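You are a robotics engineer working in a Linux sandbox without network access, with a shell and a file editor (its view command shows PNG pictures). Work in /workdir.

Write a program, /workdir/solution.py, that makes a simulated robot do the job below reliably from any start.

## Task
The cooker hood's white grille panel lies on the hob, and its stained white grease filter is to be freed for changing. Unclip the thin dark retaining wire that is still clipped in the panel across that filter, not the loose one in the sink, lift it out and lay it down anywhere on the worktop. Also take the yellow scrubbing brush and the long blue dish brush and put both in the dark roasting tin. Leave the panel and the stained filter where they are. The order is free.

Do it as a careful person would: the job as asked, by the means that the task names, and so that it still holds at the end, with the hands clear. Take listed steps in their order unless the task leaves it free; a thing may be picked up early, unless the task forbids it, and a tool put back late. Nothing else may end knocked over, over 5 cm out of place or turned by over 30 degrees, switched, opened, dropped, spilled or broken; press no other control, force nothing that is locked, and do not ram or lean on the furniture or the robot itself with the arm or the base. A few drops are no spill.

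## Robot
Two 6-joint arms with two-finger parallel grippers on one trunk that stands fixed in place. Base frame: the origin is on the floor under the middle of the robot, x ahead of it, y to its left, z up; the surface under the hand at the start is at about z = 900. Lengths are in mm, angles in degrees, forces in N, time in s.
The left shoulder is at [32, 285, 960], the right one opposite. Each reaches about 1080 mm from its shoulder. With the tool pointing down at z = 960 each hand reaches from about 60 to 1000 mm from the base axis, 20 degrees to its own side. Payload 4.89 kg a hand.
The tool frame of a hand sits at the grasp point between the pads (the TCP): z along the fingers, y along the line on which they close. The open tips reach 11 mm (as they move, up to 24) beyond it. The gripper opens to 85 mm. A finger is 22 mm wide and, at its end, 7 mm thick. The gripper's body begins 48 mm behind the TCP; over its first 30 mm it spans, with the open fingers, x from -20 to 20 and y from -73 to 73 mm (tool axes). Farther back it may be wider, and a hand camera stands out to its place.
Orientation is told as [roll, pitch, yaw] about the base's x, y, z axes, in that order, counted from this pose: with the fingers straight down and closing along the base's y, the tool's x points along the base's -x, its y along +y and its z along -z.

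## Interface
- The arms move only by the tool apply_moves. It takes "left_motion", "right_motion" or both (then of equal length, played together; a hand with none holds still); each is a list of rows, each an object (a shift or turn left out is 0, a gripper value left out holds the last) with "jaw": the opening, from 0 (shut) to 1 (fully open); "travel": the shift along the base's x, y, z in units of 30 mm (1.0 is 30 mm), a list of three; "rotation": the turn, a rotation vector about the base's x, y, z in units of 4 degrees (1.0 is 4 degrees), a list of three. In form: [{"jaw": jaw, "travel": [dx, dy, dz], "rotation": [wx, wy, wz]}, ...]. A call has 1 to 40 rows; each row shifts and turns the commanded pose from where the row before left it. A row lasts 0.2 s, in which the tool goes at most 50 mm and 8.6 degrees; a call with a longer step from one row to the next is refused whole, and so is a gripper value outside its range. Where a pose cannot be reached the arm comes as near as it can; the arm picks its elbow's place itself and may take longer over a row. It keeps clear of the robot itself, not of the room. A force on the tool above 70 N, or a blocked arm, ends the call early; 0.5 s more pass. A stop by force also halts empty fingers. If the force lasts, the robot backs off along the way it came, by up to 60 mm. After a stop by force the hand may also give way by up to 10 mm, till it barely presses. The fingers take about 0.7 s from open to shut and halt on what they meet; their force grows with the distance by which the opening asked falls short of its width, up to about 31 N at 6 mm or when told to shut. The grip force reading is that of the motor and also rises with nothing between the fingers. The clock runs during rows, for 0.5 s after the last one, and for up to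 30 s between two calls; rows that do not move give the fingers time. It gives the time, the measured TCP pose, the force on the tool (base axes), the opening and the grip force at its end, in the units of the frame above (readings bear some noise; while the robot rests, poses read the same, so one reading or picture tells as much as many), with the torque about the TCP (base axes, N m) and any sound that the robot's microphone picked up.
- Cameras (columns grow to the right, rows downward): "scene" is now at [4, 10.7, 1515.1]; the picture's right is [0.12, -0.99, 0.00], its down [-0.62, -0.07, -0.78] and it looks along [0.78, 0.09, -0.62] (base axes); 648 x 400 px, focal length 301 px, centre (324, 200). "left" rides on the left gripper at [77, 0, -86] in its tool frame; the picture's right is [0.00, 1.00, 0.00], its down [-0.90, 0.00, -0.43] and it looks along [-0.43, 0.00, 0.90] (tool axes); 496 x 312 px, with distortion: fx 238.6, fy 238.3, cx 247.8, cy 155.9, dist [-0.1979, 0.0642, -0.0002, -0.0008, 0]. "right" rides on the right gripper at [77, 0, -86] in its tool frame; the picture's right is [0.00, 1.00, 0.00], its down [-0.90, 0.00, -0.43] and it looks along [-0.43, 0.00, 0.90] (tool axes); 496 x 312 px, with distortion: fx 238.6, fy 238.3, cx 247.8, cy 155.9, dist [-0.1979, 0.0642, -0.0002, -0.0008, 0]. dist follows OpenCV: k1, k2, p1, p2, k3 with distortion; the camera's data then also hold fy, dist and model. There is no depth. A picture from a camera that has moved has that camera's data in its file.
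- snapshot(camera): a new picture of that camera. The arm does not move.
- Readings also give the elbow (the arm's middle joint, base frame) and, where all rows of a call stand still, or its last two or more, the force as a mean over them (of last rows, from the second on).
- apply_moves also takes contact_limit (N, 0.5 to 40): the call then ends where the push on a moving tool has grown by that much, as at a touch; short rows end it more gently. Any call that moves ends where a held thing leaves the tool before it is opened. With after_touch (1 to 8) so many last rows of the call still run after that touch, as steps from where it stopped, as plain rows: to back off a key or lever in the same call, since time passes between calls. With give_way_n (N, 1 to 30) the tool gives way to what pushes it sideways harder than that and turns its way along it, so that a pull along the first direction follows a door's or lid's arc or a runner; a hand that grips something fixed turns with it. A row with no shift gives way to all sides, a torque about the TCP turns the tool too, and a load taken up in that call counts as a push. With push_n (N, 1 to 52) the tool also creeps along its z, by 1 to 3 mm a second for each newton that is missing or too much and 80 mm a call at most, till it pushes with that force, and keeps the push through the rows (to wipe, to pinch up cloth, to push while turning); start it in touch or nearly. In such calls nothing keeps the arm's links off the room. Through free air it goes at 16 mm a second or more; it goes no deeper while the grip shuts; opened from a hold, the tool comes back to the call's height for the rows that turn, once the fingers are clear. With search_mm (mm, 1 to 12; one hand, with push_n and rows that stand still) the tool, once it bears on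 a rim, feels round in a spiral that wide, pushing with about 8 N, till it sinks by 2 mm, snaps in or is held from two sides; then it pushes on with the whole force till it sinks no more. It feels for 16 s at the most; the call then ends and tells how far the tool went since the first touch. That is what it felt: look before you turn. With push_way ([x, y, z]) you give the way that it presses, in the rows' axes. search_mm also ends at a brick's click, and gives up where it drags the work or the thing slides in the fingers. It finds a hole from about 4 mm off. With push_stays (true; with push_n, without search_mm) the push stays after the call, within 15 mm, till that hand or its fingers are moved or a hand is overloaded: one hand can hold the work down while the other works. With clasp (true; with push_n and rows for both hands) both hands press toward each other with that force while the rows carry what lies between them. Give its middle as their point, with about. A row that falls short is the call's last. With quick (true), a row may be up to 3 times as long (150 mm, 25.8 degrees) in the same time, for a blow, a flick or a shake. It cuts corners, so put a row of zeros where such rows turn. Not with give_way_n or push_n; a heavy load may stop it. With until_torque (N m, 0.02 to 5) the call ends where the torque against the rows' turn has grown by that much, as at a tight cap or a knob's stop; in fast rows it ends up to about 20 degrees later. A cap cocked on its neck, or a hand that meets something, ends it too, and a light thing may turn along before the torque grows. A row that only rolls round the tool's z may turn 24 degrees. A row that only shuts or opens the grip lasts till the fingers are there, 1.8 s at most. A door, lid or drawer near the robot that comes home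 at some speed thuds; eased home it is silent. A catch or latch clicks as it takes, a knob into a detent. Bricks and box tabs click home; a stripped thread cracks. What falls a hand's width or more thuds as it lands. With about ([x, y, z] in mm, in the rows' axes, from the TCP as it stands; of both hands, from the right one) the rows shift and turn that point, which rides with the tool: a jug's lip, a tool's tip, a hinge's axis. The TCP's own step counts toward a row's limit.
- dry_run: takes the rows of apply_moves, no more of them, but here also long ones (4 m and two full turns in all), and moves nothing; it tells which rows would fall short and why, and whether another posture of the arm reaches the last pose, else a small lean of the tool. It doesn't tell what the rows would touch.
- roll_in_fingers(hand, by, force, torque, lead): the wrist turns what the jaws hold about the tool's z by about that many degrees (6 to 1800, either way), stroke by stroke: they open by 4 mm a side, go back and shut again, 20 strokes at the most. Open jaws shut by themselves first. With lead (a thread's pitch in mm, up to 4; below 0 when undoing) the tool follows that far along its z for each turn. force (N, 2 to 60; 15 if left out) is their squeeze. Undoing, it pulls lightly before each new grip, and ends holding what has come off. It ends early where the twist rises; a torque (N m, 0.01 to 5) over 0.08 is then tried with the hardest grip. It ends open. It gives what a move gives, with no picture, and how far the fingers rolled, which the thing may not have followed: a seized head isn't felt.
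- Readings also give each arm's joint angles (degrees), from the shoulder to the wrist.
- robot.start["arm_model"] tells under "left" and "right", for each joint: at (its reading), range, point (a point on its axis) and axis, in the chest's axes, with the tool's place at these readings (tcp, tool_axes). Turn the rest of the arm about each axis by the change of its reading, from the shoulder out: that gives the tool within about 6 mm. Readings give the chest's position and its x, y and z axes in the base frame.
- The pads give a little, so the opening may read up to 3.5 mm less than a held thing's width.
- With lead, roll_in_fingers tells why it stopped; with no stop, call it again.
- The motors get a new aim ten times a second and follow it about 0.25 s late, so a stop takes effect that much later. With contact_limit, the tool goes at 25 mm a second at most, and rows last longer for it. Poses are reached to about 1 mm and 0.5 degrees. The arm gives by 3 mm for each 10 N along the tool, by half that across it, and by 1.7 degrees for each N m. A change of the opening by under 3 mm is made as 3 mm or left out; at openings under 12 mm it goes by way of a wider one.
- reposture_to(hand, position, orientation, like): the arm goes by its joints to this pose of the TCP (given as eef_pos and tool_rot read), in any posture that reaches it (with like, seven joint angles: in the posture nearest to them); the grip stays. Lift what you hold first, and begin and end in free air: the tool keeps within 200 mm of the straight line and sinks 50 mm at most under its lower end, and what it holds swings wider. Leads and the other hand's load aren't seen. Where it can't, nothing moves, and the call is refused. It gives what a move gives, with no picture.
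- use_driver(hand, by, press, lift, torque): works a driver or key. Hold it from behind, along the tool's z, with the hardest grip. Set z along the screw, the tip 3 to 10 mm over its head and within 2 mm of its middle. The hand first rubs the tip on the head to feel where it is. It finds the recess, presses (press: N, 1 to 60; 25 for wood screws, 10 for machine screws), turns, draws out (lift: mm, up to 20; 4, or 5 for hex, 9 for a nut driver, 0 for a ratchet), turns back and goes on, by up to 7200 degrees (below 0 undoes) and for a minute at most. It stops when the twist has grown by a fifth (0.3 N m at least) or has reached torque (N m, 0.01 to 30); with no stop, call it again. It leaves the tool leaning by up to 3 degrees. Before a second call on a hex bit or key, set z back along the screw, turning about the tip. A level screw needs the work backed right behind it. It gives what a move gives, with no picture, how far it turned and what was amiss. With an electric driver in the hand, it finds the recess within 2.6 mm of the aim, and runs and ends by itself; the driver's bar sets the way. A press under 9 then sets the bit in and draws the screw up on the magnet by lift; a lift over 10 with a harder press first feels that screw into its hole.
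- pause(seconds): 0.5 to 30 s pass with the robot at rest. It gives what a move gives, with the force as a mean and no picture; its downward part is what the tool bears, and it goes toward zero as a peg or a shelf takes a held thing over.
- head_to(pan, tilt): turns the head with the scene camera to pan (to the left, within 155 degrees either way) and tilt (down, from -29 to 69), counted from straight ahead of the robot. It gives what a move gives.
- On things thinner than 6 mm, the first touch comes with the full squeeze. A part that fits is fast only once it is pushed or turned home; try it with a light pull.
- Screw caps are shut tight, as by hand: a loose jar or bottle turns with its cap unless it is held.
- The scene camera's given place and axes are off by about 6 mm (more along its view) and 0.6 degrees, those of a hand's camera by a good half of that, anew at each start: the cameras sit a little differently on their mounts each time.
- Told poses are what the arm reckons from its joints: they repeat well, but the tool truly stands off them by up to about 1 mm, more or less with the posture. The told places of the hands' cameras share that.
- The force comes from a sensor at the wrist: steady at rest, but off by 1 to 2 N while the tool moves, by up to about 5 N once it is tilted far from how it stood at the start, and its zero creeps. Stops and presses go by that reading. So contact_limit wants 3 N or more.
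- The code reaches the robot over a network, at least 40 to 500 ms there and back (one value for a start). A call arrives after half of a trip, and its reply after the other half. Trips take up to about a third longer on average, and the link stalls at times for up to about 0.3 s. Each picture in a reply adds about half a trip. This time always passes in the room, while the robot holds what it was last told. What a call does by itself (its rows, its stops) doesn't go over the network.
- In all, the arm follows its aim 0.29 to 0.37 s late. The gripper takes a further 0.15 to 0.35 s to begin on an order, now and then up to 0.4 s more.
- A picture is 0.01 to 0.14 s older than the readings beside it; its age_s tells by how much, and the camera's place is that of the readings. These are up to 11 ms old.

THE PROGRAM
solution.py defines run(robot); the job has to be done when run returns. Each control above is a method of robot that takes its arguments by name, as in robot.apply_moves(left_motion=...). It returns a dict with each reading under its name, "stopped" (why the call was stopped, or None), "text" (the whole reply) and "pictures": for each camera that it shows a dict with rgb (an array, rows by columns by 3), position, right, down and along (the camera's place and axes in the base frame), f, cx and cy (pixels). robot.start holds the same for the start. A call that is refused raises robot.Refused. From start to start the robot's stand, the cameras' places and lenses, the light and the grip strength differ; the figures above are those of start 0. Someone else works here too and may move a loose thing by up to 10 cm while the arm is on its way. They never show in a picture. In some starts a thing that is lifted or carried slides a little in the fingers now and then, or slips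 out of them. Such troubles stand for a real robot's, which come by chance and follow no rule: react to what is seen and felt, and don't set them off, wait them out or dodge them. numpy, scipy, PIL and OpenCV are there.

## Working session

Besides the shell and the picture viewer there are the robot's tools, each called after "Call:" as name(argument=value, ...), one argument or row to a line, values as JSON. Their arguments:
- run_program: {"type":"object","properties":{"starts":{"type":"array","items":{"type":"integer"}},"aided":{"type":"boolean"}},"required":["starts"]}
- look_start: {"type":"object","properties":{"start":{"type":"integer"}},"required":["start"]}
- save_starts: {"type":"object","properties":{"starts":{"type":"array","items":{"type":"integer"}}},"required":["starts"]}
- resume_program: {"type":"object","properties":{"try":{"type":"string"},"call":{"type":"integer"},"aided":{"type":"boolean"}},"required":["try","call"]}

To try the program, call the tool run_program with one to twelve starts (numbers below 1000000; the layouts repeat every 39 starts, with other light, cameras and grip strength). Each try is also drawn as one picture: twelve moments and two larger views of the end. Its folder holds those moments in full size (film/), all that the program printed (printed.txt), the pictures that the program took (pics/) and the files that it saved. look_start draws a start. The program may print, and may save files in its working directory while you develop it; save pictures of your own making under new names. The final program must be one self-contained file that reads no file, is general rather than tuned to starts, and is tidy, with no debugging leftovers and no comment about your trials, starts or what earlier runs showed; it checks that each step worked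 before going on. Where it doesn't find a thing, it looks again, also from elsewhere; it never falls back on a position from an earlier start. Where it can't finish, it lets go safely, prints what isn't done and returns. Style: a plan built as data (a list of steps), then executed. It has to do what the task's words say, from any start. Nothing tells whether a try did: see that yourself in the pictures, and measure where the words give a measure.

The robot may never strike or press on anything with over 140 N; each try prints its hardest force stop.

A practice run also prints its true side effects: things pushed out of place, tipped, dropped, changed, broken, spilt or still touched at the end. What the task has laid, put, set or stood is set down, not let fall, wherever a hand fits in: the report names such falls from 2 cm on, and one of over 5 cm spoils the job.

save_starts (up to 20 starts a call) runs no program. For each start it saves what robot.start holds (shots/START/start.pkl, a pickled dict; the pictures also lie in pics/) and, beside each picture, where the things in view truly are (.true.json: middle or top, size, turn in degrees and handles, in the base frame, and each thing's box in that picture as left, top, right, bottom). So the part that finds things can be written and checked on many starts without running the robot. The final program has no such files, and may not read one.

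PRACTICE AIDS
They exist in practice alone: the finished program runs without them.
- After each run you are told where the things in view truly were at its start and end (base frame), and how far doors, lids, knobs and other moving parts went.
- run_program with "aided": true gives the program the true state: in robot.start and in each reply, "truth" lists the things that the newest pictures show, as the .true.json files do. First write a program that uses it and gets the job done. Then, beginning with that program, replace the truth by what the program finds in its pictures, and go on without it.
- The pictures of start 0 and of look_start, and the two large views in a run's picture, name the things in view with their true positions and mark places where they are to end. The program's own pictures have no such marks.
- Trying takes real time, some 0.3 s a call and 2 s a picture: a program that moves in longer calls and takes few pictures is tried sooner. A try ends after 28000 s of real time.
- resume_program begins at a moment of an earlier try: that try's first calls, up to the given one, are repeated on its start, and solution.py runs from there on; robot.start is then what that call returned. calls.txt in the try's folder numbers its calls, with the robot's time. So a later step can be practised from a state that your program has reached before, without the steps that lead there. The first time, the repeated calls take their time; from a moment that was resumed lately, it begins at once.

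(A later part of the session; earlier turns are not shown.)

```bash
cd /workdir && sed -n 1,330p solution.py
```

```text
"""Frees the cooker hood's grease filter: both brushes go into the roasting tin, and the
retaining wire is unclipped and laid on the worktop.

Lengths are in mm, angles in degrees, forces in N; places are in the robot's base frame.
"""
from contextlib import suppress
from dataclasses import dataclass
from typing import Callable

import cv2
import numpy as np
from scipy.ndimage import gaussian_filter, map_coordinates, maximum_filter1d
from scipy.optimize import least_squares
from scipy.spatial.distance import cdist
from scipy.spatial.transform import Rotation

WORKTOP = 900.0                     # height of the worktop
HOB_HEIGHT = 50.0                   # what lies on the hob is about so far above the worktop
FILTER_CORE = np.array([300.0, 480.0])  # so much of the filter surely lies round its seen middle
TIN_RIM = np.array([345.0, 262.0])  # outer length and width of the tin's rim
TIN_FLOOR = np.array([290.0, 200.0])
TIN_HEIGHT = 65.0
WIRE_LENGTH = 378                   # the wire is a U: two legs so long ...
WIRE_SPAN = 180                     # ... and so far apart

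UP = np.array([0.0, 0.0, 1.0])
FINGERS_DOWN = np.diag([-1.0, 1.0, -1.0])
CAMERA_IN_TOOL = np.array([77.0, 0.0, -86.0])
FULL_OPENING = 85.0
FINGER_TIP = 24.0                   # nearly shut fingers reach so far beyond the tool's frame
RAKE_STROKE = 80.0                  # a brush that cannot be gripped where it lies is drawn so far
PINCH_OPENING = 15.0
PINCH_DEPTH = 4.2                   # the wire is pinched so far below where shut fingers touch it


class Setback(Exception):
    """A step did not work out; its task is begun again from a fresh look."""


# ---------------------------------------------------------------- geometry

def unit(vector):
    return vector / np.linalg.norm(vector, axis=-1, keepdims=True)


def turn(axis, angle):
    return Rotation.from_rotvec(np.multiply(axis, angle), degrees=True).as_matrix()


def level(heading):
    """The level direction with this heading."""
    return np.array([np.cos(np.radians(heading)), np.sin(np.radians(heading)), 0.0])


def heading_of(vector):
    return np.degrees(np.arctan2(vector[1], vector[0]))


def angle_between(a, b):
    return np.degrees(np.arccos(np.clip(a @ b, -1, 1)))


def steps(first, last, step):
    return np.arange(first, last + step / 2, step)


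@dataclass
class Pose:
    place: np.ndarray
    axes: np.ndarray

    def outward(self, points):
        """From this frame to the base frame."""
        return np.asarray(points) @ self.axes.T + self.place

    def inward(self, points):
        """From the base frame to this frame."""
        return (np.asarray(points) - self.place) @ self.axes

    def shifted(self, by):
        return Pose(self.place + by, self.axes)

    def seen_from(self, frame):
        """This pose in another frame."""
        return Pose(frame.inward(self.place), frame.axes.T @ self.axes)

    def bearing(self, held):
        """The pose of a thing whose pose in this frame is held."""
        return Pose(self.outward(held.place), self.axes @ held.axes)

    def carried(self, start, end):
        """Where this frame gets to if it rides along from pose start to pose end."""
        return end.bearing(self.seen_from(start))


# ---------------------------------------------------------------- pictures

class View:
    """One picture with the camera that took it."""

    def __init__(self, picture, opening=None):
        self.camera = Pose(np.array(picture["position"], float),
                           np.column_stack([picture[k] for k in ("right", "down", "along")]))
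        self.focal = np.array([picture["f"], picture.get("fy", picture["f"])], float)
        self.centre = np.array([picture["cx"], picture["cy"]], float)
        self.distortion = np.array(picture.get("dist", np.zeros(5)), float)
        rgb = np.asarray(picture["rgb"], np.float32)
        self.light = np.log(rgb.mean(axis=2) + 8)
        self.fine = blur(self.light, 0.6)
        self.colour = np.log(blur(rgb, 0.7) + 8)
        coolness = np.percentile(np.diff(self.colour), 80, axis=(0, 1)) - 0.03
        self.colour += np.array([coolness[0], 0, -coolness[1]], np.float32)
        self.glaring = rgb[..., 0] > 245
        rows, columns = np.indices(self.light.shape)
        self.covered = np.zeros(self.light.shape, bool)
        if opening is not None:
            aside = np.abs(columns - self.centre[0]) - 0.85 * opening
            down = rows - 168 - 12 * (opening / FULL_OPENING) ** 2
            self.covered = (down > 0) & (aside > -10) & (aside < 25 + 1.4 * down) | (rows > 280)

    def pixels(self, points):
        """Pixel places of points, and which of them the picture shows."""
        local = self.camera.inward(points)
        flat = np.clip(local[..., :2] / np.maximum(local[..., 2:], 1.0), -3, 3)
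        square = (flat ** 2).sum(axis=-1, keepdims=True)
        k1, k2, _, _, k3 = self.distortion
        at = flat * (1 + square * (k1 + square * (k2 + square * k3))) * self.focal + self.centre
        inside = np.clip(at, 0, np.array(self.light.shape[::-1]) - 1)
        shown = (local[..., 2] > 1) & (inside == at).all(axis=-1)
        return inside, shown & ~self.covered[inside[..., 1].astype(int), inside[..., 0].astype(int)]

    def sample(self, image, points):
        """Values of an image at the places of points, and which of them are shown."""
        at, shown = self.pixels(points)
        return map_coordinates(image, [at[..., 1], at[..., 0]], order=1), shown

    def rays(self, pixels):
        matrix = np.array([[self.focal[0], 0, self.centre[0]], [0, self.focal[1], self.centre[1]], [0, 0, 1]])
        flat = cv2.undistortPoints(np.reshape(pixels, (-1, 1, 2)).astype(float), matrix, self.distortion)[:, 0]
        return unit(np.column_stack([flat, np.ones(len(flat))]) @ self.camera.axes.T)

    def on_level(self, pixels, height):
        rays = self.rays(pixels)
        return self.camera.place + rays * (height - self.camera.place[2]) / np.minimum(rays[:, 2:], -1e-3)


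def level_grid(xs, ys, height):
    x, y = np.meshgrid(xs, ys, indexing="ij")
    return np.dstack([x, y, np.full(x.shape, height)])


def blur(image, sigma):
    return cv2.GaussianBlur(np.asarray(image, np.float32), (0, 0), sigma)


def peak(score):
    return np.unravel_index(np.argmax(score), score.shape)


def is_yellow(view):
    """The yellowish patches of a view that are in good part deep yellow. In a glare, red reads too low."""
    red, green, blue = np.moveaxis(view.colour, 2, 0)
    red = np.where(view.glaring, np.maximum(red, green + 0.08), red)
    pale = (2 * green - red - blue > 0.33) & (red > green - 0.02) & (red < green + 0.5) & (red > np.log(55))
    count, parts = cv2.connectedComponents(pale.astype(np.uint8))
    deep = np.bincount(parts[pale & (green - blue > 0.65) & (red > green + 0.07)], minlength=count)
    return (deep > 0.15 * np.bincount(parts.ravel()))[parts]


def is_blue(view):
    red, green, blue = np.moveaxis(view.colour, 2, 0)
    return (blue - green > 0.17) & (green - red < 1.1 * (blue - green)) & (blue > np.log(50))


# ---------------------------------------------------------------- the filter, the tin and free worktop

def find_filter(view):
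    """The middle of the stained filter: the largest bright, warm-coloured patch at hob height."""
    grid = level_grid(steps(400, 1150, 5), steps(-700, 700, 5), WORKTOP + HOB_HEIGHT)
    warmth, shown = view.sample(view.colour[..., 0] - view.colour[..., 2], grid)
    light, _ = view.sample(view.light, grid)
    stain = np.clip(warmth - np.median(warmth[shown]), 0, 0.25) * (light > np.median(light[shown]) + 0.1) * shown
    score = cv2.blur(stain, (100, 70), borderType=cv2.BORDER_CONSTANT)
    if score.max() < 0.06:
        return None
    return grid[score > 0.9 * score.max()].mean(axis=0)


def ground_height(points, filter_middle):
    """The least height at which anything can lie at these places: on the filter, or else on the worktop."""
    inside = (FILTER_CORE / 2 - np.abs(points - filter_middle)[..., :2]).min(axis=-1)
    return WORKTOP + HOB_HEIGHT * np.clip(inside / 15, 0, 1)


def tin_outline():
    """Places along the rim's outer edge in the tin's frame, each with the heading of its normal."""
    x, y = TIN_RIM / 2
    quarter = [(x, 25, 0), (x, 75, 0), (x - 11, y - 11, 45), (x - 11, y - 11, 45),
               (120, y, 90), (72, y, 90), (24, y, 90)]
    return [(np.array([a * px, b * py]), a * b * normal)
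            for px, py, normal in quarter for a in (1, -1) for b in (1, -1)]


def straight_edges(light, heading):
    """How clearly each place of a picture lies on a straight edge that faces this heading (0 to 1)."""
    across, along, _ = np.moveaxis(level_grid(steps(-12, 12, 1), steps(-12, 12, 1), 0) @ turn(UP, heading), 2, 0)
    kernel = across * np.exp(-across ** 2 / 2.5 - along ** 2 / 40)
    return np.tanh(np.abs(cv2.filter2D(light, -1, kernel / kernel.clip(0).sum())) / 0.25)


def find_tin(view, near=None, reach=140.0):
    """The tin's pose (origin in the middle of its foot, x along its length): a rounded rectangle of
    edges at rim height round a dark, plain inside."""
    cell, pad = 3.0, 76
    low, high = ((380, -550), (950, 650)) if near is None else (near[:2] - reach, near[:2] + reach)
    grid = level_grid(*[steps(a - pad * cell, b + pad * cell, cell) for a, b in zip(low, high)], WORKTOP + TIN_HEIGHT)
    light, shown = view.sample(view.light, grid)
    brushes = cv2.dilate((is_yellow(view) | is_blue(view)).astype(np.float32), np.ones((7, 7)))
    shown &= view.sample(brushes, grid)[0] < 0.5
    shown = cv2.erode(shown.astype(np.uint8), np.ones((5, 5))) > 0
    edges = {heading: blur(straight_edges(light, heading), 0.8) * shown for heading in range(0, 180, 3)}
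    busy = blur(np.max(list(edges.values()), axis=0), 8)
    dark = np.clip(np.median(light[shown]) - blur(light, 3), -0.3, 0.3) * shown
    inside = 0.45 * dark - 0.4 * busy
    filling = level_grid(steps(-100, 100, 50), steps(-80, 80, 53), 0)[..., :2].reshape(-1, 2)
    unmoved = 0 if near is None else 0.05 * (np.linalg.norm((grid - near)[pad:-pad, pad:-pad, :2], axis=2) < 12)
    best = (-np.inf,)
    for heading in edges:
        def mean_at(layers):
            corners = [np.round(turn(UP, heading)[:2, :2] @ point / cell).astype(int) + pad for point, _ in layers]
            return sum(layer[i:i - 2 * pad, j:j - 2 * pad] for (i, j), (_, layer) in zip(corners, layers)) / len(layers)
        score = mean_at([(point, edges[(heading + normal) % 180]) for point, normal in tin_outline()]) \
            + mean_at([(point, inside) for point in filling]) + unmoved
        if score.max() > best[0]:
            i, j = peak(score)
            best = (score.max(), grid[pad + i, pad + j] * [1, 1, 0] + WORKTOP * UP, turn(UP, heading))
    return Pose(*best[1:]) if best[0] > 0.45 else None


def bare_worktop(view, tin):
    """A grid on the worktop, and for each of its points how far it lies inside the plain surface round the tin."""
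    cell = 4.0
    grid = level_grid(steps(250, 1000, cell), steps(-600, 1050, cell), WORKTOP)
    light, shown = view.sample(view.light, grid)
    tint, _ = view.sample(view.colour @ np.array([-1, 2, -1], np.float32), grid)
    change = np.hypot(*np.gradient(blur(cv2.medianBlur(light, 3), 2))) + np.hypot(*np.gradient(blur(tint, 2.5)))
    plain = (shown & (change < 0.03)).astype(np.uint8)
    plain = cv2.morphologyEx(plain, cv2.MORPH_CLOSE, np.ones((2, 2)))
    plain = cv2.morphologyEx(plain, cv2.MORPH_OPEN, cv2.getStructuringElement(cv2.MORPH_ELLIPSE, (19, 19)))
    count, parts = cv2.connectedComponents(plain)
    beyond = np.abs(tin.inward(grid)[..., :2]) - TIN_RIM / 2
    beside = (beyond[..., 0] > 50) & (beyond[..., 0] < 130) & (beyond[..., 1] < -50)
    votes = np.bincount(parts[beside], minlength=count)
    bare = (votes > 0.12 * beside.sum())[parts] & (parts > 0)
    return grid, cell * cv2.distanceTransform(np.pad(bare.astype(np.uint8), 1), cv2.DIST_L2, 5)[1:-1, 1:-1]


# ---------------------------------------------------------------- the brushes

def placed(balls, pose):
    """Balls (x, y, z, radius) brought from a frame to the base frame."""
    return np.column_stack([pose.outward(balls[:, :3]), balls[:, 3]])


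def beads(knots, lanes=(-1, 1), gap=8.0):
    """Balls strung along knots (x, half width, z, radius), in lanes side by side."""
    knots = np.array(knots, float)
    way = np.r_[0, np.cumsum(np.linalg.norm(np.diff(knots[:, :3], axis=0), axis=1))]
    at = np.linspace(0, way[-1], int(way[-1] / gap) + 2)
    string = np.column_stack([np.interp(at, way, column) for column in knots.T])
    return np.vstack([string * [1, lane, 1, 1] for lane in lanes])


def ring(x, z, radius, ball):
    return np.array([[*(radius * level(a) + [x, 0, z]), ball] for a in steps(0, 330, 30)])


@dataclass(frozen=True)
class Grip:
    """A way to hold a brush, in its own frame."""
    at: tuple           # the point that is to lie between the pads
    across: tuple       # the line on which the fingers close
    width: float        # of what they close on
    skew: float         # how far they may be turned from that line
    cost: float = 0.0


@dataclass(frozen=True, eq=False)
class Brush:
    """A brush's shape as balls. Its frame: x along it, z up from what its bristles stand on."""
    name: str
    colour: Callable
    body: np.ndarray
    bristles: np.ndarray
    grips: tuple
    lane: float         # its preferred place across the tin, away from the robot

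    def balls(self, pose):
        return placed(np.vstack([self.body, self.bristles]), pose)

    def foot(self, pose):
        balls = self.balls(pose)
        return (balls[:, 2] - balls[:, 3]).min()

    def middle(self, pose):
        return pose.outward(self.body[:, :3].mean(axis=0))


DISH_BRUSH = Brush(
    "dish brush", is_blue,
    np.vstack([ring(-99, 25, 15.5, 6),
               beads([(-95, 5, 30, 5), (-64, 3.5, 32, 5), (-34, 2.5, 30, 5.5), (6, 4, 23, 5.5), (46, 7, 15, 6),
                      (81, 6, 11, 6.5), (118, 3, 8, 7)])]),
    ring(-99, 9, 16, 9),
    (Grip((-18, 0, 27), (0, 1, 0), 18, 90), Grip((2, 0, 23), (0, 1, 0), 19, 90, 8),
     Grip((-40, 0, 30), (0, 1, 0), 17, 90, 8), Grip((30, 0, 18), (0, 1, 0), 24, 90, 25),
     Grip((-62, 0, 32), (0, 1, 0), 18, 90, 25)),
    52.0)

SCRUBBING_BRUSH = Brush(
    "scrubbing brush", is_yellow,
    np.vstack([beads([(-77, 14, 27, 6), (-72, 18, 27, 6), (-30, 21, 27, 6), (10, 24, 27, 6), (35, 25, 27, 6),
                      (55, 19, 27, 6), (74, 0, 27, 6)], (-1, 0, 1)),
               beads([(-67, 3, 35, 6), (-67, 4, 60, 6.5), (-52, 5.5, 74, 7), (32, 5.5, 74, 7), (46, 4, 60, 6.5),
                      (46, 3, 35, 6)])]),
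    beads([(-68, 14, 10, 10), (35, 20, 10, 10), (66, 0, 10, 10)], gap=15),
    (Grip((-8, 0, 74), (0, 1, 0), 26, 28), Grip((-30, 0, 74), (0, 1, 0), 26, 28, 15),
     Grip((14, 0, 74), (0, 1, 0), 26, 28, 15), Grip((-8, 0, 74), (0, 0, 1), 16, 35, 10),
     Grip((-8, 12, 17), (0, 0, 1), 34, 35, 20), Grip((-8, -12, 17), (0, 0, 1), 34, 35, 20)),
    -45.0)
```

```bash
cd /workdir && python3 - <<'E'
import cv2,numpy as np
d='runs/030_start6221/pics/'
fs=['019_scene','033_scene','037_scene','021_right','024_right','026_right','031_right','047_right']
ims=[]
for f in fs:
    im=cv2.imread(d+f+'.png')
    if 'scene' in f:
        im=cv2.resize(im[70:226,280:528],None,fx=2,fy=2,interpolation=cv2.INTER_CUBIC)
    cv2.putText(im,f,(5,15),0,0.5,(0,0,255),1); ims.append(im)
o=np.zeros((3*312,3*496,3),np.uint8)
for n,i in enumerate(ims): o[n//3*312:n//3*312+i.shape[0],n%3*496:n%3*496+i.shape[1]]=i
cv2.imwrite('v/a.png',o)
E
```

```text
(no output)
```

View /workdir/v/a.png

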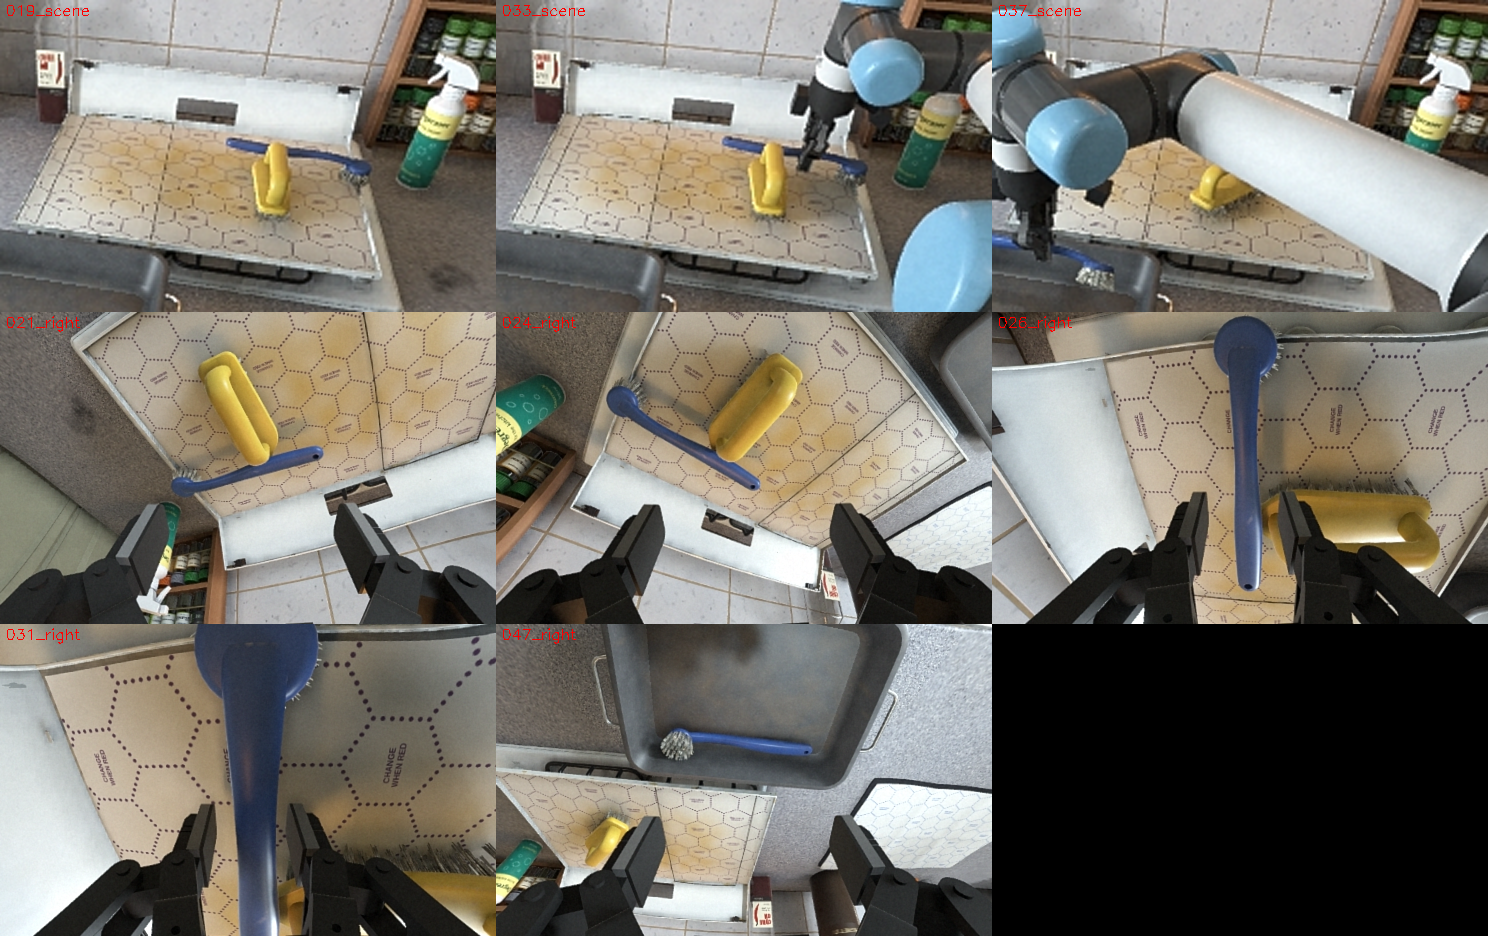

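```bash
cd /workdir && sed -n 330,860p solution.py
```

```text
    -45.0)

BRUSHES = (DISH_BRUSH, SCRUBBING_BRUSH)


def spot_brush(brush, view, around, reach):
    """Roughly where a brush lies: the densest patch of its colour within reach of some given places."""
    grid = level_grid(steps(300, 1200, 5), steps(-750, 900, 5), WORKTOP + HOB_HEIGHT + 25)
    patch, shown = view.sample(brush.colour(view).astype(np.float32), grid)
    shown &= np.min([np.linalg.norm((grid - place)[..., :2], axis=2) for place in around], axis=0) < reach
    density = blur(patch * shown, 10)
    if density.max() < 0.04:
        return None
    close = np.linalg.norm(grid - grid[peak(density)], axis=2) < 170
    return np.average(grid[close], axis=0, weights=(patch * shown)[close])


class Outline:
    """What one picture shows of a brush that comes within reach of some given places."""

    def __init__(self, brush, view, places, reach):
        self.view = view
        patch = cv2.morphologyEx(brush.colour(view).astype(np.uint8), cv2.MORPH_CLOSE, np.ones((3, 3)))
        parts = []
        for part in cv2.findContours(patch, cv2.RETR_EXTERNAL, cv2.CHAIN_APPROX_NONE)[0]:
            miss = np.linalg.norm(np.cross(view.rays(part)[:, None], places - view.camera.place), axis=2).min(axis=1)
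            if cv2.contourArea(part) > 25 and miss.min() < reach and np.median(miss) < reach + 60:
                parts.append(part)
        border = np.vstack(parts + [np.zeros((0, 1, 2), int)])[:, 0]
        self.seen = len(border) > 50
        if not self.seen:
            return
        self.rays = view.rays(border[np.linspace(0, len(border) - 1, 90).astype(int)])
        own = cv2.drawContours(np.zeros_like(patch), parts, -1, 1, -1)
        room = cv2.morphologyEx(own | is_yellow(view) | is_blue(view) | view.covered, cv2.MORPH_CLOSE, np.ones((5, 5)))
        self.in_room = cv2.distanceTransform(room, cv2.DIST_L2, 5) - cv2.distanceTransform(1 - room, cv2.DIST_L2, 5)
        self.in_own = cv2.distanceTransform(own, cv2.DIST_L2, 5)
        roughness = np.sqrt(blur((view.fine - blur(view.fine, 2)) ** 2, 2))
        self.plain = blur(np.clip(2 - roughness / 0.03, 0, 1) * (1 - room), 1.5)

    def depth(self, image, points):
        """How deep (mm) points lie in a patch, and which of them are shown."""
        depth, shown = self.view.sample(image, points)
        return depth * np.linalg.norm(points - self.view.camera.place, axis=1) / self.view.focal[0], shown

    def misses(self, rays, balls):
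        """By how much each ray misses the nearest ball."""
        offsets = balls[:, :3] - self.view.camera.place
        return (np.sqrt(np.abs((offsets ** 2).sum(axis=1) - (rays @ offsets.T) ** 2)) - balls[:, 3]).min(axis=1)

    def misfit(self, brush, pose):
        """How far the outline sticks out of the body, and the body out of the outline. Bristles that face the
        camera excuse what they hide; they must lie neither in the outline nor where the picture is plain."""
        body, bristles = placed(brush.body, pose), placed(brush.bristles, pose)
        sight = unit(body[:, :3] - self.view.camera.place)
        in_front = np.clip(0.3 + 3 * sight.mean(axis=0) @ pose.axes[:, 2], 0, 1)
        hidden = in_front * np.clip(1 - self.misses(sight, bristles) / 6, 0, 1)
        depth, shown = self.depth(self.in_room, body[:, :3])
        outside = (body[:, 3] - depth) * shown * (1 - hidden)
        depth, shown = self.depth(self.in_own, bristles[:, :3])
        amiss = (in_front * depth + 8 * self.view.sample(self.plain, bristles[:, :3])[0]) * shown
        return np.maximum(np.r_[self.misses(self.rays, body), outside, amiss], 0)


def fit_brush(brush, views, filter_middle, near, guess=None):
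    """The pose in which a brush best matches its outlines in the views, or None if none matches."""
    places, reach = (guess.outward(brush.body[::4, :3]), 25) if guess else (near[None], 130)
    outlines = [Outline(brush, view, places, reach) for view in views]
    if not all(outline.seen for outline in outlines):
        return None
    middle = brush.body[:, :3].mean(axis=0)

    def moved(pose, change):
        axes = turn(change[3:], 0.5) @ pose.axes
        return Pose(brush.middle(pose) + change[:3] - axes @ middle, axes)

    def misfits(pose):
        return [outline.misfit(brush, pose) for outline in outlines]

    def residuals(pose, change):
        pose = moved(pose, change)
        balls = brush.balls(pose)
        undersides = balls[:, 2] - balls[:, 3]
        sunk = (ground_height(balls[:, :3], filter_middle) - undersides).max() - 1
        afloat = undersides.min() - WORKTOP - TIN_HEIGHT - 5
        return np.concatenate(misfits(pose) + [np.full(20, max(sunk, afloat, 0) / 2), 0.03 * change])

    def settle(pose, scale, rounds):
        fit = least_squares(lambda x: residuals(pose, x - 100), np.full(6, 100.0),
                            loss="cauchy", f_scale=scale, diff_step=1e-3, max_nfev=rounds)
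        pose = moved(pose, fit.x - 100)
        strayed = np.linalg.norm(brush.middle(pose) - near) > 170
        return np.inf if strayed else fit.cost * (1.15 - 0.15 * pose.axes[2, 2]), pose

    guesses = [guess] if guess else []
    if not guesses:
        view = outlines[0].view
        points = view.on_level(view.pixels(view.camera.place + 100 * outlines[0].rays)[0], near[2])
        lengthwise = heading_of(np.linalg.svd(points - points.mean(axis=0))[2][0])
        for heading in (lengthwise, lengthwise + 180):
            for roll in (0, 90, -90, 180):
                axes = turn(UP, heading) @ turn([1, 0, 0], roll)
                guesses.append(Pose(points.mean(axis=0) - axes @ middle, axes))
    rough = sorted((settle(pose, 8, 12) for pose in guesses), key=lambda result: result[0])
    cost, pose = min((settle(pose, 2, 20) for _, pose in rough[:3]), key=lambda result: result[0])
    worst = max(np.minimum(misfit, 10).mean() for misfit in misfits(pose))
    shown = min(view.pixels(pose.outward(brush.body[:, :3]))[1].mean() for view in views[:2])
    return pose if cost < np.inf and worst < 1.5 and shown > 0.6 else None


# ---------------------------------------------------------------- the wire

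def thin_line(view, points, direction):
    """How much (0 to 1) a line through the points stands out from both its sides, and which are shown.
    The wire looks darker than what it lies on, but may glint where that is dark itself."""
    sight = points - view.camera.place
    width = 1.2 + 1.8 * np.linalg.norm(sight, axis=-1, keepdims=True) / view.focal[0]
    aside = width * unit(np.cross(direction, sight))
    middle, shown = view.sample(view.fine, points)
    sides = [view.sample(view.fine, points + way * aside)[0] for way in (1, -1)]
    darker, lighter = np.minimum(*sides) - middle, middle - np.maximum(*sides)
    glints = (np.maximum(*sides) < np.log(115)) & (lighter > darker)
    return np.clip(np.where(glints, lighter, darker) / 0.3, -0.5, 1) * shown, shown


def line_score(views, starts, ends, count=40):
    """How well straight lines between starts and ends match a thin line in all the views."""
    starts, ends = np.broadcast_arrays(starts, ends)
    direction = (ends - starts)[..., None, :]
    points = starts[..., None, :] + np.linspace(0, 1, count)[:, None] * direction
    found = [thin_line(view, points, direction) for view in views]
    return np.mean([line.sum(axis=-1) / np.maximum(shown.sum(axis=-1), count / 2) for line, shown in found], axis=0)


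def line_candidates(view, near, reach=300, count=8):
    """The ends of the clearest 200 mm stretches of thin dark line in a view, laid at the height of near."""
    cell = 1.5
    span = steps(-reach, reach, cell)
    light, shown = view.sample(view.fine, level_grid(span, span, 0) + near)
    flat = np.where(shown, light, np.nan).astype(np.float32)
    found = []
    for heading in range(180):
        middle = (len(span) - 1) / 2
        turned = cv2.warpAffine(flat, cv2.getRotationMatrix2D((middle, middle), -heading, 1), flat.shape,
                                borderValue=np.nan)
        dark = np.minimum(np.roll(turned, 3, axis=1), np.roll(turned, -3, axis=1)) - turned
        score = cv2.blur(np.nan_to_num(np.clip(dark / 0.3, -0.5, 1)), (1, int(200 / cell)))
        for _ in range(3):
            i, j = peak(score)
            found.append((score[i, j], near + turn(UP, heading) @ [span[i], span[j], 0], level(heading)))
            score[:, max(j - 6, 0):j + 7] = -1
    lines = []
    for _, place, direction in sorted(found, key=lambda line: -line[0]):
        if all(np.linalg.norm(np.cross(place - other, along)) > 15 or abs(direction @ along) < 0.95
               for other, along in lines):
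            lines.append((place, direction))
    return [np.array([place - 100 * direction, place + 100 * direction]) for place, direction in lines[:count]]


def lift_line(views, ends, reach):
    """Of the lines in space that the first view shows as this one, with ends up to reach higher or lower,
    the one that the other views show too."""
    eye = views[0].camera.place
    rises = steps(-reach, reach, 1.5)[:, None]
    first, last = [end + (end - eye) * rises / (end[2] - eye[2]) for end in ends]
    score = line_score(views[1:], first[:, None], last[None], 24) - np.abs(rises - rises.T) / 400
    i, j = peak(score)
    return np.array([first[i], last[j]])


def trim_line(views, ends, reach, step):
    """A line with its ends moved sideways to where it matches the views best, and its score."""
    shifts = steps(-reach, reach, step)[:, None] * unit(np.cross(UP, ends[1] - ends[0]))
    score = blur(line_score(views, (ends[0] + shifts)[:, None], (ends[1] + shifts)[None]), 0.5 / step)
    i, j = peak(score)
    return np.array([ends[0] + shifts[i], ends[1] + shifts[j]]), score[i, j]


def fit_line(views, ends, aside, up):
    """A line with its ends moved so far sideways and up or down as suits the views best, and its score."""
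    ends, _ = trim_line(views[:1], ends, aside, 0.5)
    return trim_line(views, lift_line(views, ends, up), 2, 0.5)


def other_leg(views, ends):
    """The line beside a stretch of one leg that is most like the wire's other leg."""
    along = unit(ends[1] - ends[0])
    across = unit(np.cross(UP, along))
    rolls = np.radians(np.r_[steps(-40, 40, 0.3), steps(140, 220, 0.3)])[:, None]
    ways = np.cos(rolls) * across + np.sin(rolls) * np.cross(along, across)
    spans = (WIRE_SPAN + steps(-4, 4, 1))[:, None, None] * ways
    return ends + spans[peak(line_score(views, ends[0] + spans, ends[1] + spans, 24))]


def whole_legs(views, stretches, clear):
    """Stretches of both legs drawn out to where the legs end and the bar between them lies."""
    way = steps(-380, 380, 1)[:, None]
    lines = [ends.mean(axis=0) + way * unit(ends[1] - ends[0]) for ends in stretches]
    found = [thin_line(view, line, line[1] - line[0]) for line in lines for view in views]
    evidence = sum(contrast - 0.4 * clear * shown for contrast, shown in found) / len(views)
    bar = maximum_filter1d(line_score(views, *lines, 24), 7)
    half = WIRE_LENGTH // 2
    bar = np.maximum(np.roll(bar, half), np.roll(bar, -half))
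    evidence = np.convolve(evidence, np.ones(WIRE_LENGTH), "same") + 2 * WIRE_SPAN * np.maximum(bar - 0.2, 0)
    middle = half + np.argmax(evidence[half:-half])
    return [line[[middle - half, middle + half - 1]] for line in lines]


def find_wire(views, near):
    """How clearly the views show the wire, and its pose: the origin in its middle, x along its legs, y from leg
    to leg."""
    best = (0.0, None)
    for ends in line_candidates(views[0], np.r_[near[:2], WORKTOP + HOB_HEIGHT]):
        ends, clear = fit_line(views, ends, 1, 58)
        if clear <= 0.5 * best[0]:
            continue
        stretches = [ends, trim_line(views, other_leg(views, ends), 3, 0.5)[0]]
        legs, scores = zip(*[fit_line(views, leg, 5, 9) for leg in whole_legs(views, stretches, clear)])
        bar = max(trim_line(views, np.array(corners), 5, 1)[1] for corners in zip(*legs))
        score = min(scores) + 0.4 * bar
        if score > best[0]:
            along = unit(np.diff(legs, axis=1).sum(axis=(0, 1)))
            normal = unit(np.cross(along, (legs[1] - legs[0]).mean(axis=0)))
            axes = np.column_stack([along, np.cross(normal, along), normal])
            best = (score, Pose(np.mean(legs, axis=(0, 1)), axes))
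    return best


# ---------------------------------------------------------------- the arms

def tool_axes(twist, lean=0.0, towards=0.0):
    """Fingers down, turned about the vertical by twist, their tips then leant towards a heading."""
    return turn(level(towards - 90), lean) @ turn(UP, twist) @ FINGERS_DOWN


def lean_and_twist(axes):
    """A tool's orientation as a level rotation vector and the twist that comes before it."""
    hinge = np.cross(-UP, axes[:, 2])
    lean = hinge / max(np.linalg.norm(hinge), 1e-9) * angle_between(-UP, axes[:, 2])
    return lean, heading_of(turn(lean, -1) @ -axes[:, 0])


def between(start, end, share):
    """A pose on the way from start to end, on which the wrist never turns through its back."""
    (lean0, twist0), (lean1, twist1) = lean_and_twist(start.axes), lean_and_twist(end.axes)
    axes = turn(lean0 + share * (lean1 - lean0), 1) @ tool_axes(twist0 + share * (twist1 - twist0))
    return Pose(start.place + share * (end.place - start.place), axes)


def gripper_balls(opening):
    """The gripper and its camera as balls (x, y, z, radius) in the tool's frame."""
    half = opening / 2
    side = [(x, half + 4, z, 4) for x in (-7, 0, 7) for z in (20, 12, 4, -4)]
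    side += [(0, half + 10, -16, 11), (0, half + 17, -32, 16), (0, 0.4 * half + 36, -58, 21)]
    middle = [(0, 0, -70, 24), (0, 0, -100, 42), (45, 0, -108, 22), (80, 0, -104, 30)]
    return np.vstack([side, np.array(side) * [1, -1, 1, 1], middle])


def gap(balls, others):
    """The least distance between two sets of balls."""
    return (cdist(balls[:, :3], others[:, :3]) - balls[:, 3:] - others[:, 3]).min()


CAMERA_SHIFTS = np.stack(np.meshgrid(*[steps(-11, 11, 1)] * 3, indexing="ij"), axis=-1)


def finger_match(view, tool):
    """How well the outline of the open fingers matches a view, for each shift of the camera on its mount."""
    half = FULL_OPENING / 2
    edge = [((-11, half, z), (0, -0.8, 0)) for z in np.linspace(-16, 7, 6)]
    edge += [((x, half, 11), (0, -0.8, 0)) for x in np.linspace(-8, 8, 6)]
    edge += [((11, half + y, 11), (0, 0, 1.1)) for y in np.linspace(1.5, 5, 4)]
    points, normals = np.vstack([edge, np.array(edge) * [1, -1, 1]]).swapaxes(0, 1)
    beside, within = [view.sample(view.fine, tool.outward(points + side * normals - CAMERA_SHIFTS[..., None, :]))[0]
                      for side in (1, -1)]
    return gaussian_filter(np.clip(beside - within, -1, 1).mean(axis=-1), 0.7)


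class Arm:
    """One arm with its gripper and camera."""

    RESTS = {"left": (290.0, 470.0, 1320.0), "right": (330.0, -340.0, 1320.0)}

    def __init__(self, robot, side):
        self.robot, self.side = robot, side
        self.base = np.add(robot.start["chest position"], robot.start["arm_model"][side]["point"][0])
        self.finger_matches = 0.0
        self.camera_shift = np.zeros(3)
        self.holding = False
        self.read(robot.start)

    def read(self, reply):
        axes = Rotation.from_euler("xyz", reply[self.side + "_tool_rot"], degrees=True).as_matrix()
        self.pose = Pose(np.array(reply[self.side + "_eef_pos"], float), axes @ FINGERS_DOWN)
        self.opening = reply[self.side + "_opening"]
        self.squeeze = reply[self.side + "_finger_force"]
        self.borne = reply[self.side + "_ft_force"][2]

    def outward(self, place):
        """The heading from the arm's base to a place."""
        return heading_of(place - self.base)

    def slack(self, pose):
        """How much farther the arm could stretch at this pose; below 0 it is out of reach."""
        wrist = pose.place - 242 * pose.axes[:, 2] - self.base
        out = np.sqrt(max(wrist[0] ** 2 + wrist[1] ** 2 - 134 ** 2, 1))
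        plane = heading_of(wrist) + np.sign(self.base[1]) * np.degrees(np.arctan2(134, out))
        twist = lean_and_twist(pose.axes)[1]
        if abs(twist - plane) > 160 or abs(twist) > 135:
            return -np.inf
        link = 100 * unit(np.cross(pose.axes[:, 2], level(plane + 90)))
        return 817 - np.hypot(out - link @ level(plane), wrist[2] - link[2])

    def within_reach(self, pose):
        """The pose, leant outward as far as it takes to reach it."""
        for lean in steps(0, 30, 2):
            leant = Pose(pose.place, turn(level(self.outward(pose.place) - 90), lean) @ pose.axes)
            if self.slack(leant) > 10:
                return leant
        return pose

    def rows(self, start, end, step):
        spin = np.degrees(Rotation.from_matrix(end.axes @ start.axes.T).magnitude())
        spin = max(spin, abs(lean_and_twist(end.axes)[1] - lean_and_twist(start.axes)[1]))
        count = int(max(np.linalg.norm(end.place - start.place) / step, spin / min(7.0, step / 4))) + 1
        poses = [between(start, end, k / count) for k in range(count + 1)]
        return [{"travel": ((b.place - a.place) / 30).tolist(),
                 "rotation": (Rotation.from_matrix(b.axes @ a.axes.T).as_rotvec(degrees=True) / 4).tolist()}
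                for a, b in zip(poses, poses[1:])]

    def send(self, rows, **options):
        """Plays rows; tells whether a touch ended them."""
        for first in range(0, len(rows), 40):
            reply = self.robot.apply_moves(**{self.side + "_motion": rows[first:first + 40]}, **options)
            self.read(reply)
            if self.holding and (self.opening < 1.0 or "left the tool" in (reply["stopped"] or "")):
                raise Setback("it slipped out of the fingers")
            if reply["stopped"]:
                if "as much as was asked" in reply["stopped"]:
                    return True
                raise Setback(reply["stopped"])
        return False

    def move(self, *poses, step=40.0, opening=None, feel=None):
        """Goes through the poses, step mm a row (one figure, or one for each pose). With feel (N) it stops
        at a touch, and tells whether it did."""
        legs = zip((self.pose,) + poses, poses, np.broadcast_to(step, len(poses)))
        rows = [row for leg in legs for row in self.rows(*leg)]
        if opening is not None:
            rows[0]["jaw"] = opening / FULL_OPENING
        touched = self.send(rows, **({"contact_limit": feel} if feel else {}))
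        if not touched and np.linalg.norm(self.pose.place - poses[-1].place) > 10:
            raise Setback(f"the {self.side} arm could not get there")
        return touched

    def settle(self, pose):
        """Goes the last few millimetres to a pose, and corrects till its height is right or it bears on something."""
        for _ in range(4):
            if abs(self.pose.place[2] - pose.place[2]) > 0.35 and self.borne < 5:
                self.move(pose, step=2)

    def travel(self, pose, opening=None):
        """Goes to a pose with the empty hand, over the top of all that stands on the hob."""
        top = WORKTOP + 190
        way = []
        for share in steps(0, 1, 0.2):
            via = between(self.pose, pose, share)
            way.append(self.within_reach(via.shifted(max(top - via.place[2], 0) * UP)))
        way = [via for via in way if min(np.linalg.norm(via.place - end.place) for end in (self.pose, pose)) > 5]
        self.move(*way, pose, opening=opening)

    def is_at_rest(self):
        return np.linalg.norm(self.pose.place - self.RESTS[self.side]) < 12

    def rest(self):
        if not self.is_at_rest():
            self.travel(Pose(np.array(self.RESTS[self.side]), FINGERS_DOWN))

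    def set_opening(self, opening):
        self.send([{"jaw": min(opening / FULL_OPENING, 1.0)}])

    def grip(self):
        self.set_opening(0)
        self.holding = self.opening > 1.0

    def let_go(self):
        """Opens a little and draws back along the fingers."""
        self.holding = False
        self.set_opening(self.opening + 16)
        self.move(self.within_reach(self.pose.shifted(-70 * self.pose.axes[:, 2])), step=18)

    def make_safe(self):
        """Sets down whatever the hand may still hold, and gets it clear."""
        if self.holding and self.opening > 1.0:
            self.holding = False
            drop = self.pose.place[2] - WORKTOP - 20
            self.move(self.pose.shifted(-drop * UP), step=4, feel=5)
        self.holding = False
        if self.pose.place[2] < WORKTOP + 170:
            self.let_go()

    def viewpoint(self, target, distance, heading=0.0, tilt=12.0):
        """A pose from which the camera sees target, at least so far tilted from straight down towards a
        heading, or towards one nearer to the arm's own if that is out of reach."""
        sight = unit(np.array([-0.25, 0.0, 1.0]))
        for turned in np.linspace(heading, self.outward(target), 5):
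            for lean in steps(tilt - 12, 50, 3):
                axes = tool_axes(turned, lean, turned)
                pose = Pose(target - axes @ (distance * sight + CAMERA_IN_TOOL), axes)
                if self.slack(pose) > 25:
                    return pose
        raise Setback(f"the {self.side} hand cannot get a look at it")

    def picture(self):
        """A view from the hand and the tool's pose at it. Open fingers in it show how the camera truly sits."""
        view = View(self.robot.snapshot(camera=self.side)["pictures"][self.side], self.opening)
        if self.opening > FULL_OPENING - 1.5:
            match = finger_match(view, self.pose)
            if match.max() > 0.2:
                self.finger_matches += match
                self.camera_shift = CAMERA_SHIFTS[self.finger_matches > 0.97 * self.finger_matches.max()].mean(axis=0)
        return view, self.pose

    def trued(self, view, tool):
        view.camera = view.camera.shifted(tool.axes @ self.camera_shift)
        return view

    def look(self):
        return self.trued(*self.picture())

    def look_from(self, poses):
        pictures = []
        for pose in poses:
            self.travel(pose, FULL_OPENING)
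            pictures.append(self.picture())
        return [self.trued(*picture) for picture in pictures]


# ---------------------------------------------------------------- choosing grips, places and ways

def cheapest(options, penalty):
    """The choice with the least cost plus penalty, of options given as (cost, choice)."""
    best = (np.inf, None)
    for cost, choice in sorted(options, key=lambda option: option[0]):
        if cost >= best[0]:
            break
        total = cost + penalty(choice)
        if total < best[0]:
            best = (total, choice)
    return best[1]


def tightness(room, wanted):
    return np.inf if room < -3 else 4 * max(wanted - room, 0)


def tin_balls(tin):
    """The tin's walls as balls."""
    corners = np.array([[1, 1], [1, -1], [-1, -1], [-1, 1], [1, 1]])
    round_it = np.vstack([np.linspace(a, b, 30) for a, b in zip(corners, corners[1:])])
    balls = [(*(point * (TIN_FLOOR + share * (TIN_RIM - TIN_FLOOR)) / 2), share * TIN_HEIGHT - 6, 7)
             for point in round_it for share in (0.35, 0.6, 0.8)]
    balls += [(*(point * (TIN_RIM - 14) / 2), TIN_HEIGHT - 7, 7) for point in round_it]
    return placed(np.array(balls), tin)


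def sweep(tool, opening):
    """The balls of the gripper on its last 60 mm along the fingers to a pose."""
    balls = gripper_balls(opening)
    return np.vstack([placed(balls, tool.shifted(-back * tool.axes[:, 2])) for back in (0, 20, 40, 60)])


def approach_opening(grip):
    return grip.width + 20


def height_to_spare(brush, pose, filter_middle, balls):
    """How far some balls near a brush are above what it lies on."""
    foot = brush.foot(pose)
    surface = next((height for height in (WORKTOP, WORKTOP + HOB_HEIGHT) if abs(foot - height) < 12), foot)
    return (balls[:, 2] - balls[:, 3] - np.maximum(ground_height(balls[:, :3], filter_middle), surface)).min()


def tool_on(brush, pose, filter_middle, grip, axes):
    """The tool's pose for a grip: as deep as the surface under the brush allows."""
    tool = Pose(pose.outward(grip.at), axes)
    short = 3 - height_to_spare(brush, pose, filter_middle, placed(gripper_balls(approach_opening(grip)), tool))
    return tool.shifted(-max(short / -axes[2, 2], 0) * axes[:, 2])


def lies_in_tin(brush, pose, tin):
    """Whether a brush lies wholly inside the rim, and is not perched on it or on the other brush."""
    inside = np.abs(tin.inward(pose.outward(brush.body[:, :3]))[:, :2]) < TIN_RIM / 2 - 8
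    return bool(inside.all()) and brush.middle(pose)[2] < WORKTOP + TIN_HEIGHT + 5


def lies_over(balls, others):
    """Whether any of some balls is straight above any of the others."""
    stacked = cdist(balls[:, :2], others[:, :2]) < balls[:, 3:] + others[:, 3]
    return bool((stacked & (balls[:, 2:3] > others[:, 2])).any())


def choose_place(arm, brush, tool, held, tin, others):
    """The tool's pose for setting down in the tin a brush that it holds, the tool now being at tool."""
    pose = tool.bearing(held)
    flat = turn(UP, heading_of(pose.axes[:, 0]))
    roll = np.degrees(np.arctan2(*(flat.T @ pose.axes)[2:0:-1, 1]))
    resting = turn([1, 0, 0], roll if abs(roll) > 40 else 0)
    away = np.sign(tin.axes[0, 1])
    options = []
    for heading in heading_of(tin.axes[:, 0]) + np.array([0, 180]):
        for skew in (0, -12, 12):
            for tilt in (0, 7, 14):
                axes = turn(level(arm.outward(tin.place) - 90), tilt) @ turn(UP, heading + skew) @ resting
                spin = angle_between(pose.axes[:, 0], axes[:, 0])
                lying = Pose(tin.place, axes)
                middle = axes @ (brush.body[:, :3].min(axis=0) + brush.body[:, :3].max(axis=0)) / 2
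                lying = lying.shifted([-middle[0], -middle[1], WORKTOP + 4 - brush.foot(lying)])
                for along in (0, -20, 20, -45, 45):
                    for across in steps(-65, 65, 10):
                        cost = 0.3 * abs(across - brush.lane) + 0.15 * abs(along) + 0.05 * spin + abs(skew) + 2 * tilt
                        options.append((cost, lying.shifted(tin.axes @ [along, away * across, 0])))
    walls = tin_balls(tin)

    def penalty(lying):
        end = tool.carried(pose, lying)
        if arm.slack(end) < 12 or arm.slack(arm.within_reach(end.shifted(90 * UP))) < 10:
            return np.inf
        balls, hand = brush.balls(lying), sweep(end, 45)
        if (np.abs(tin.inward(balls[:, :3])[:, :2]) > TIN_RIM / 2).any():
            return np.inf
```

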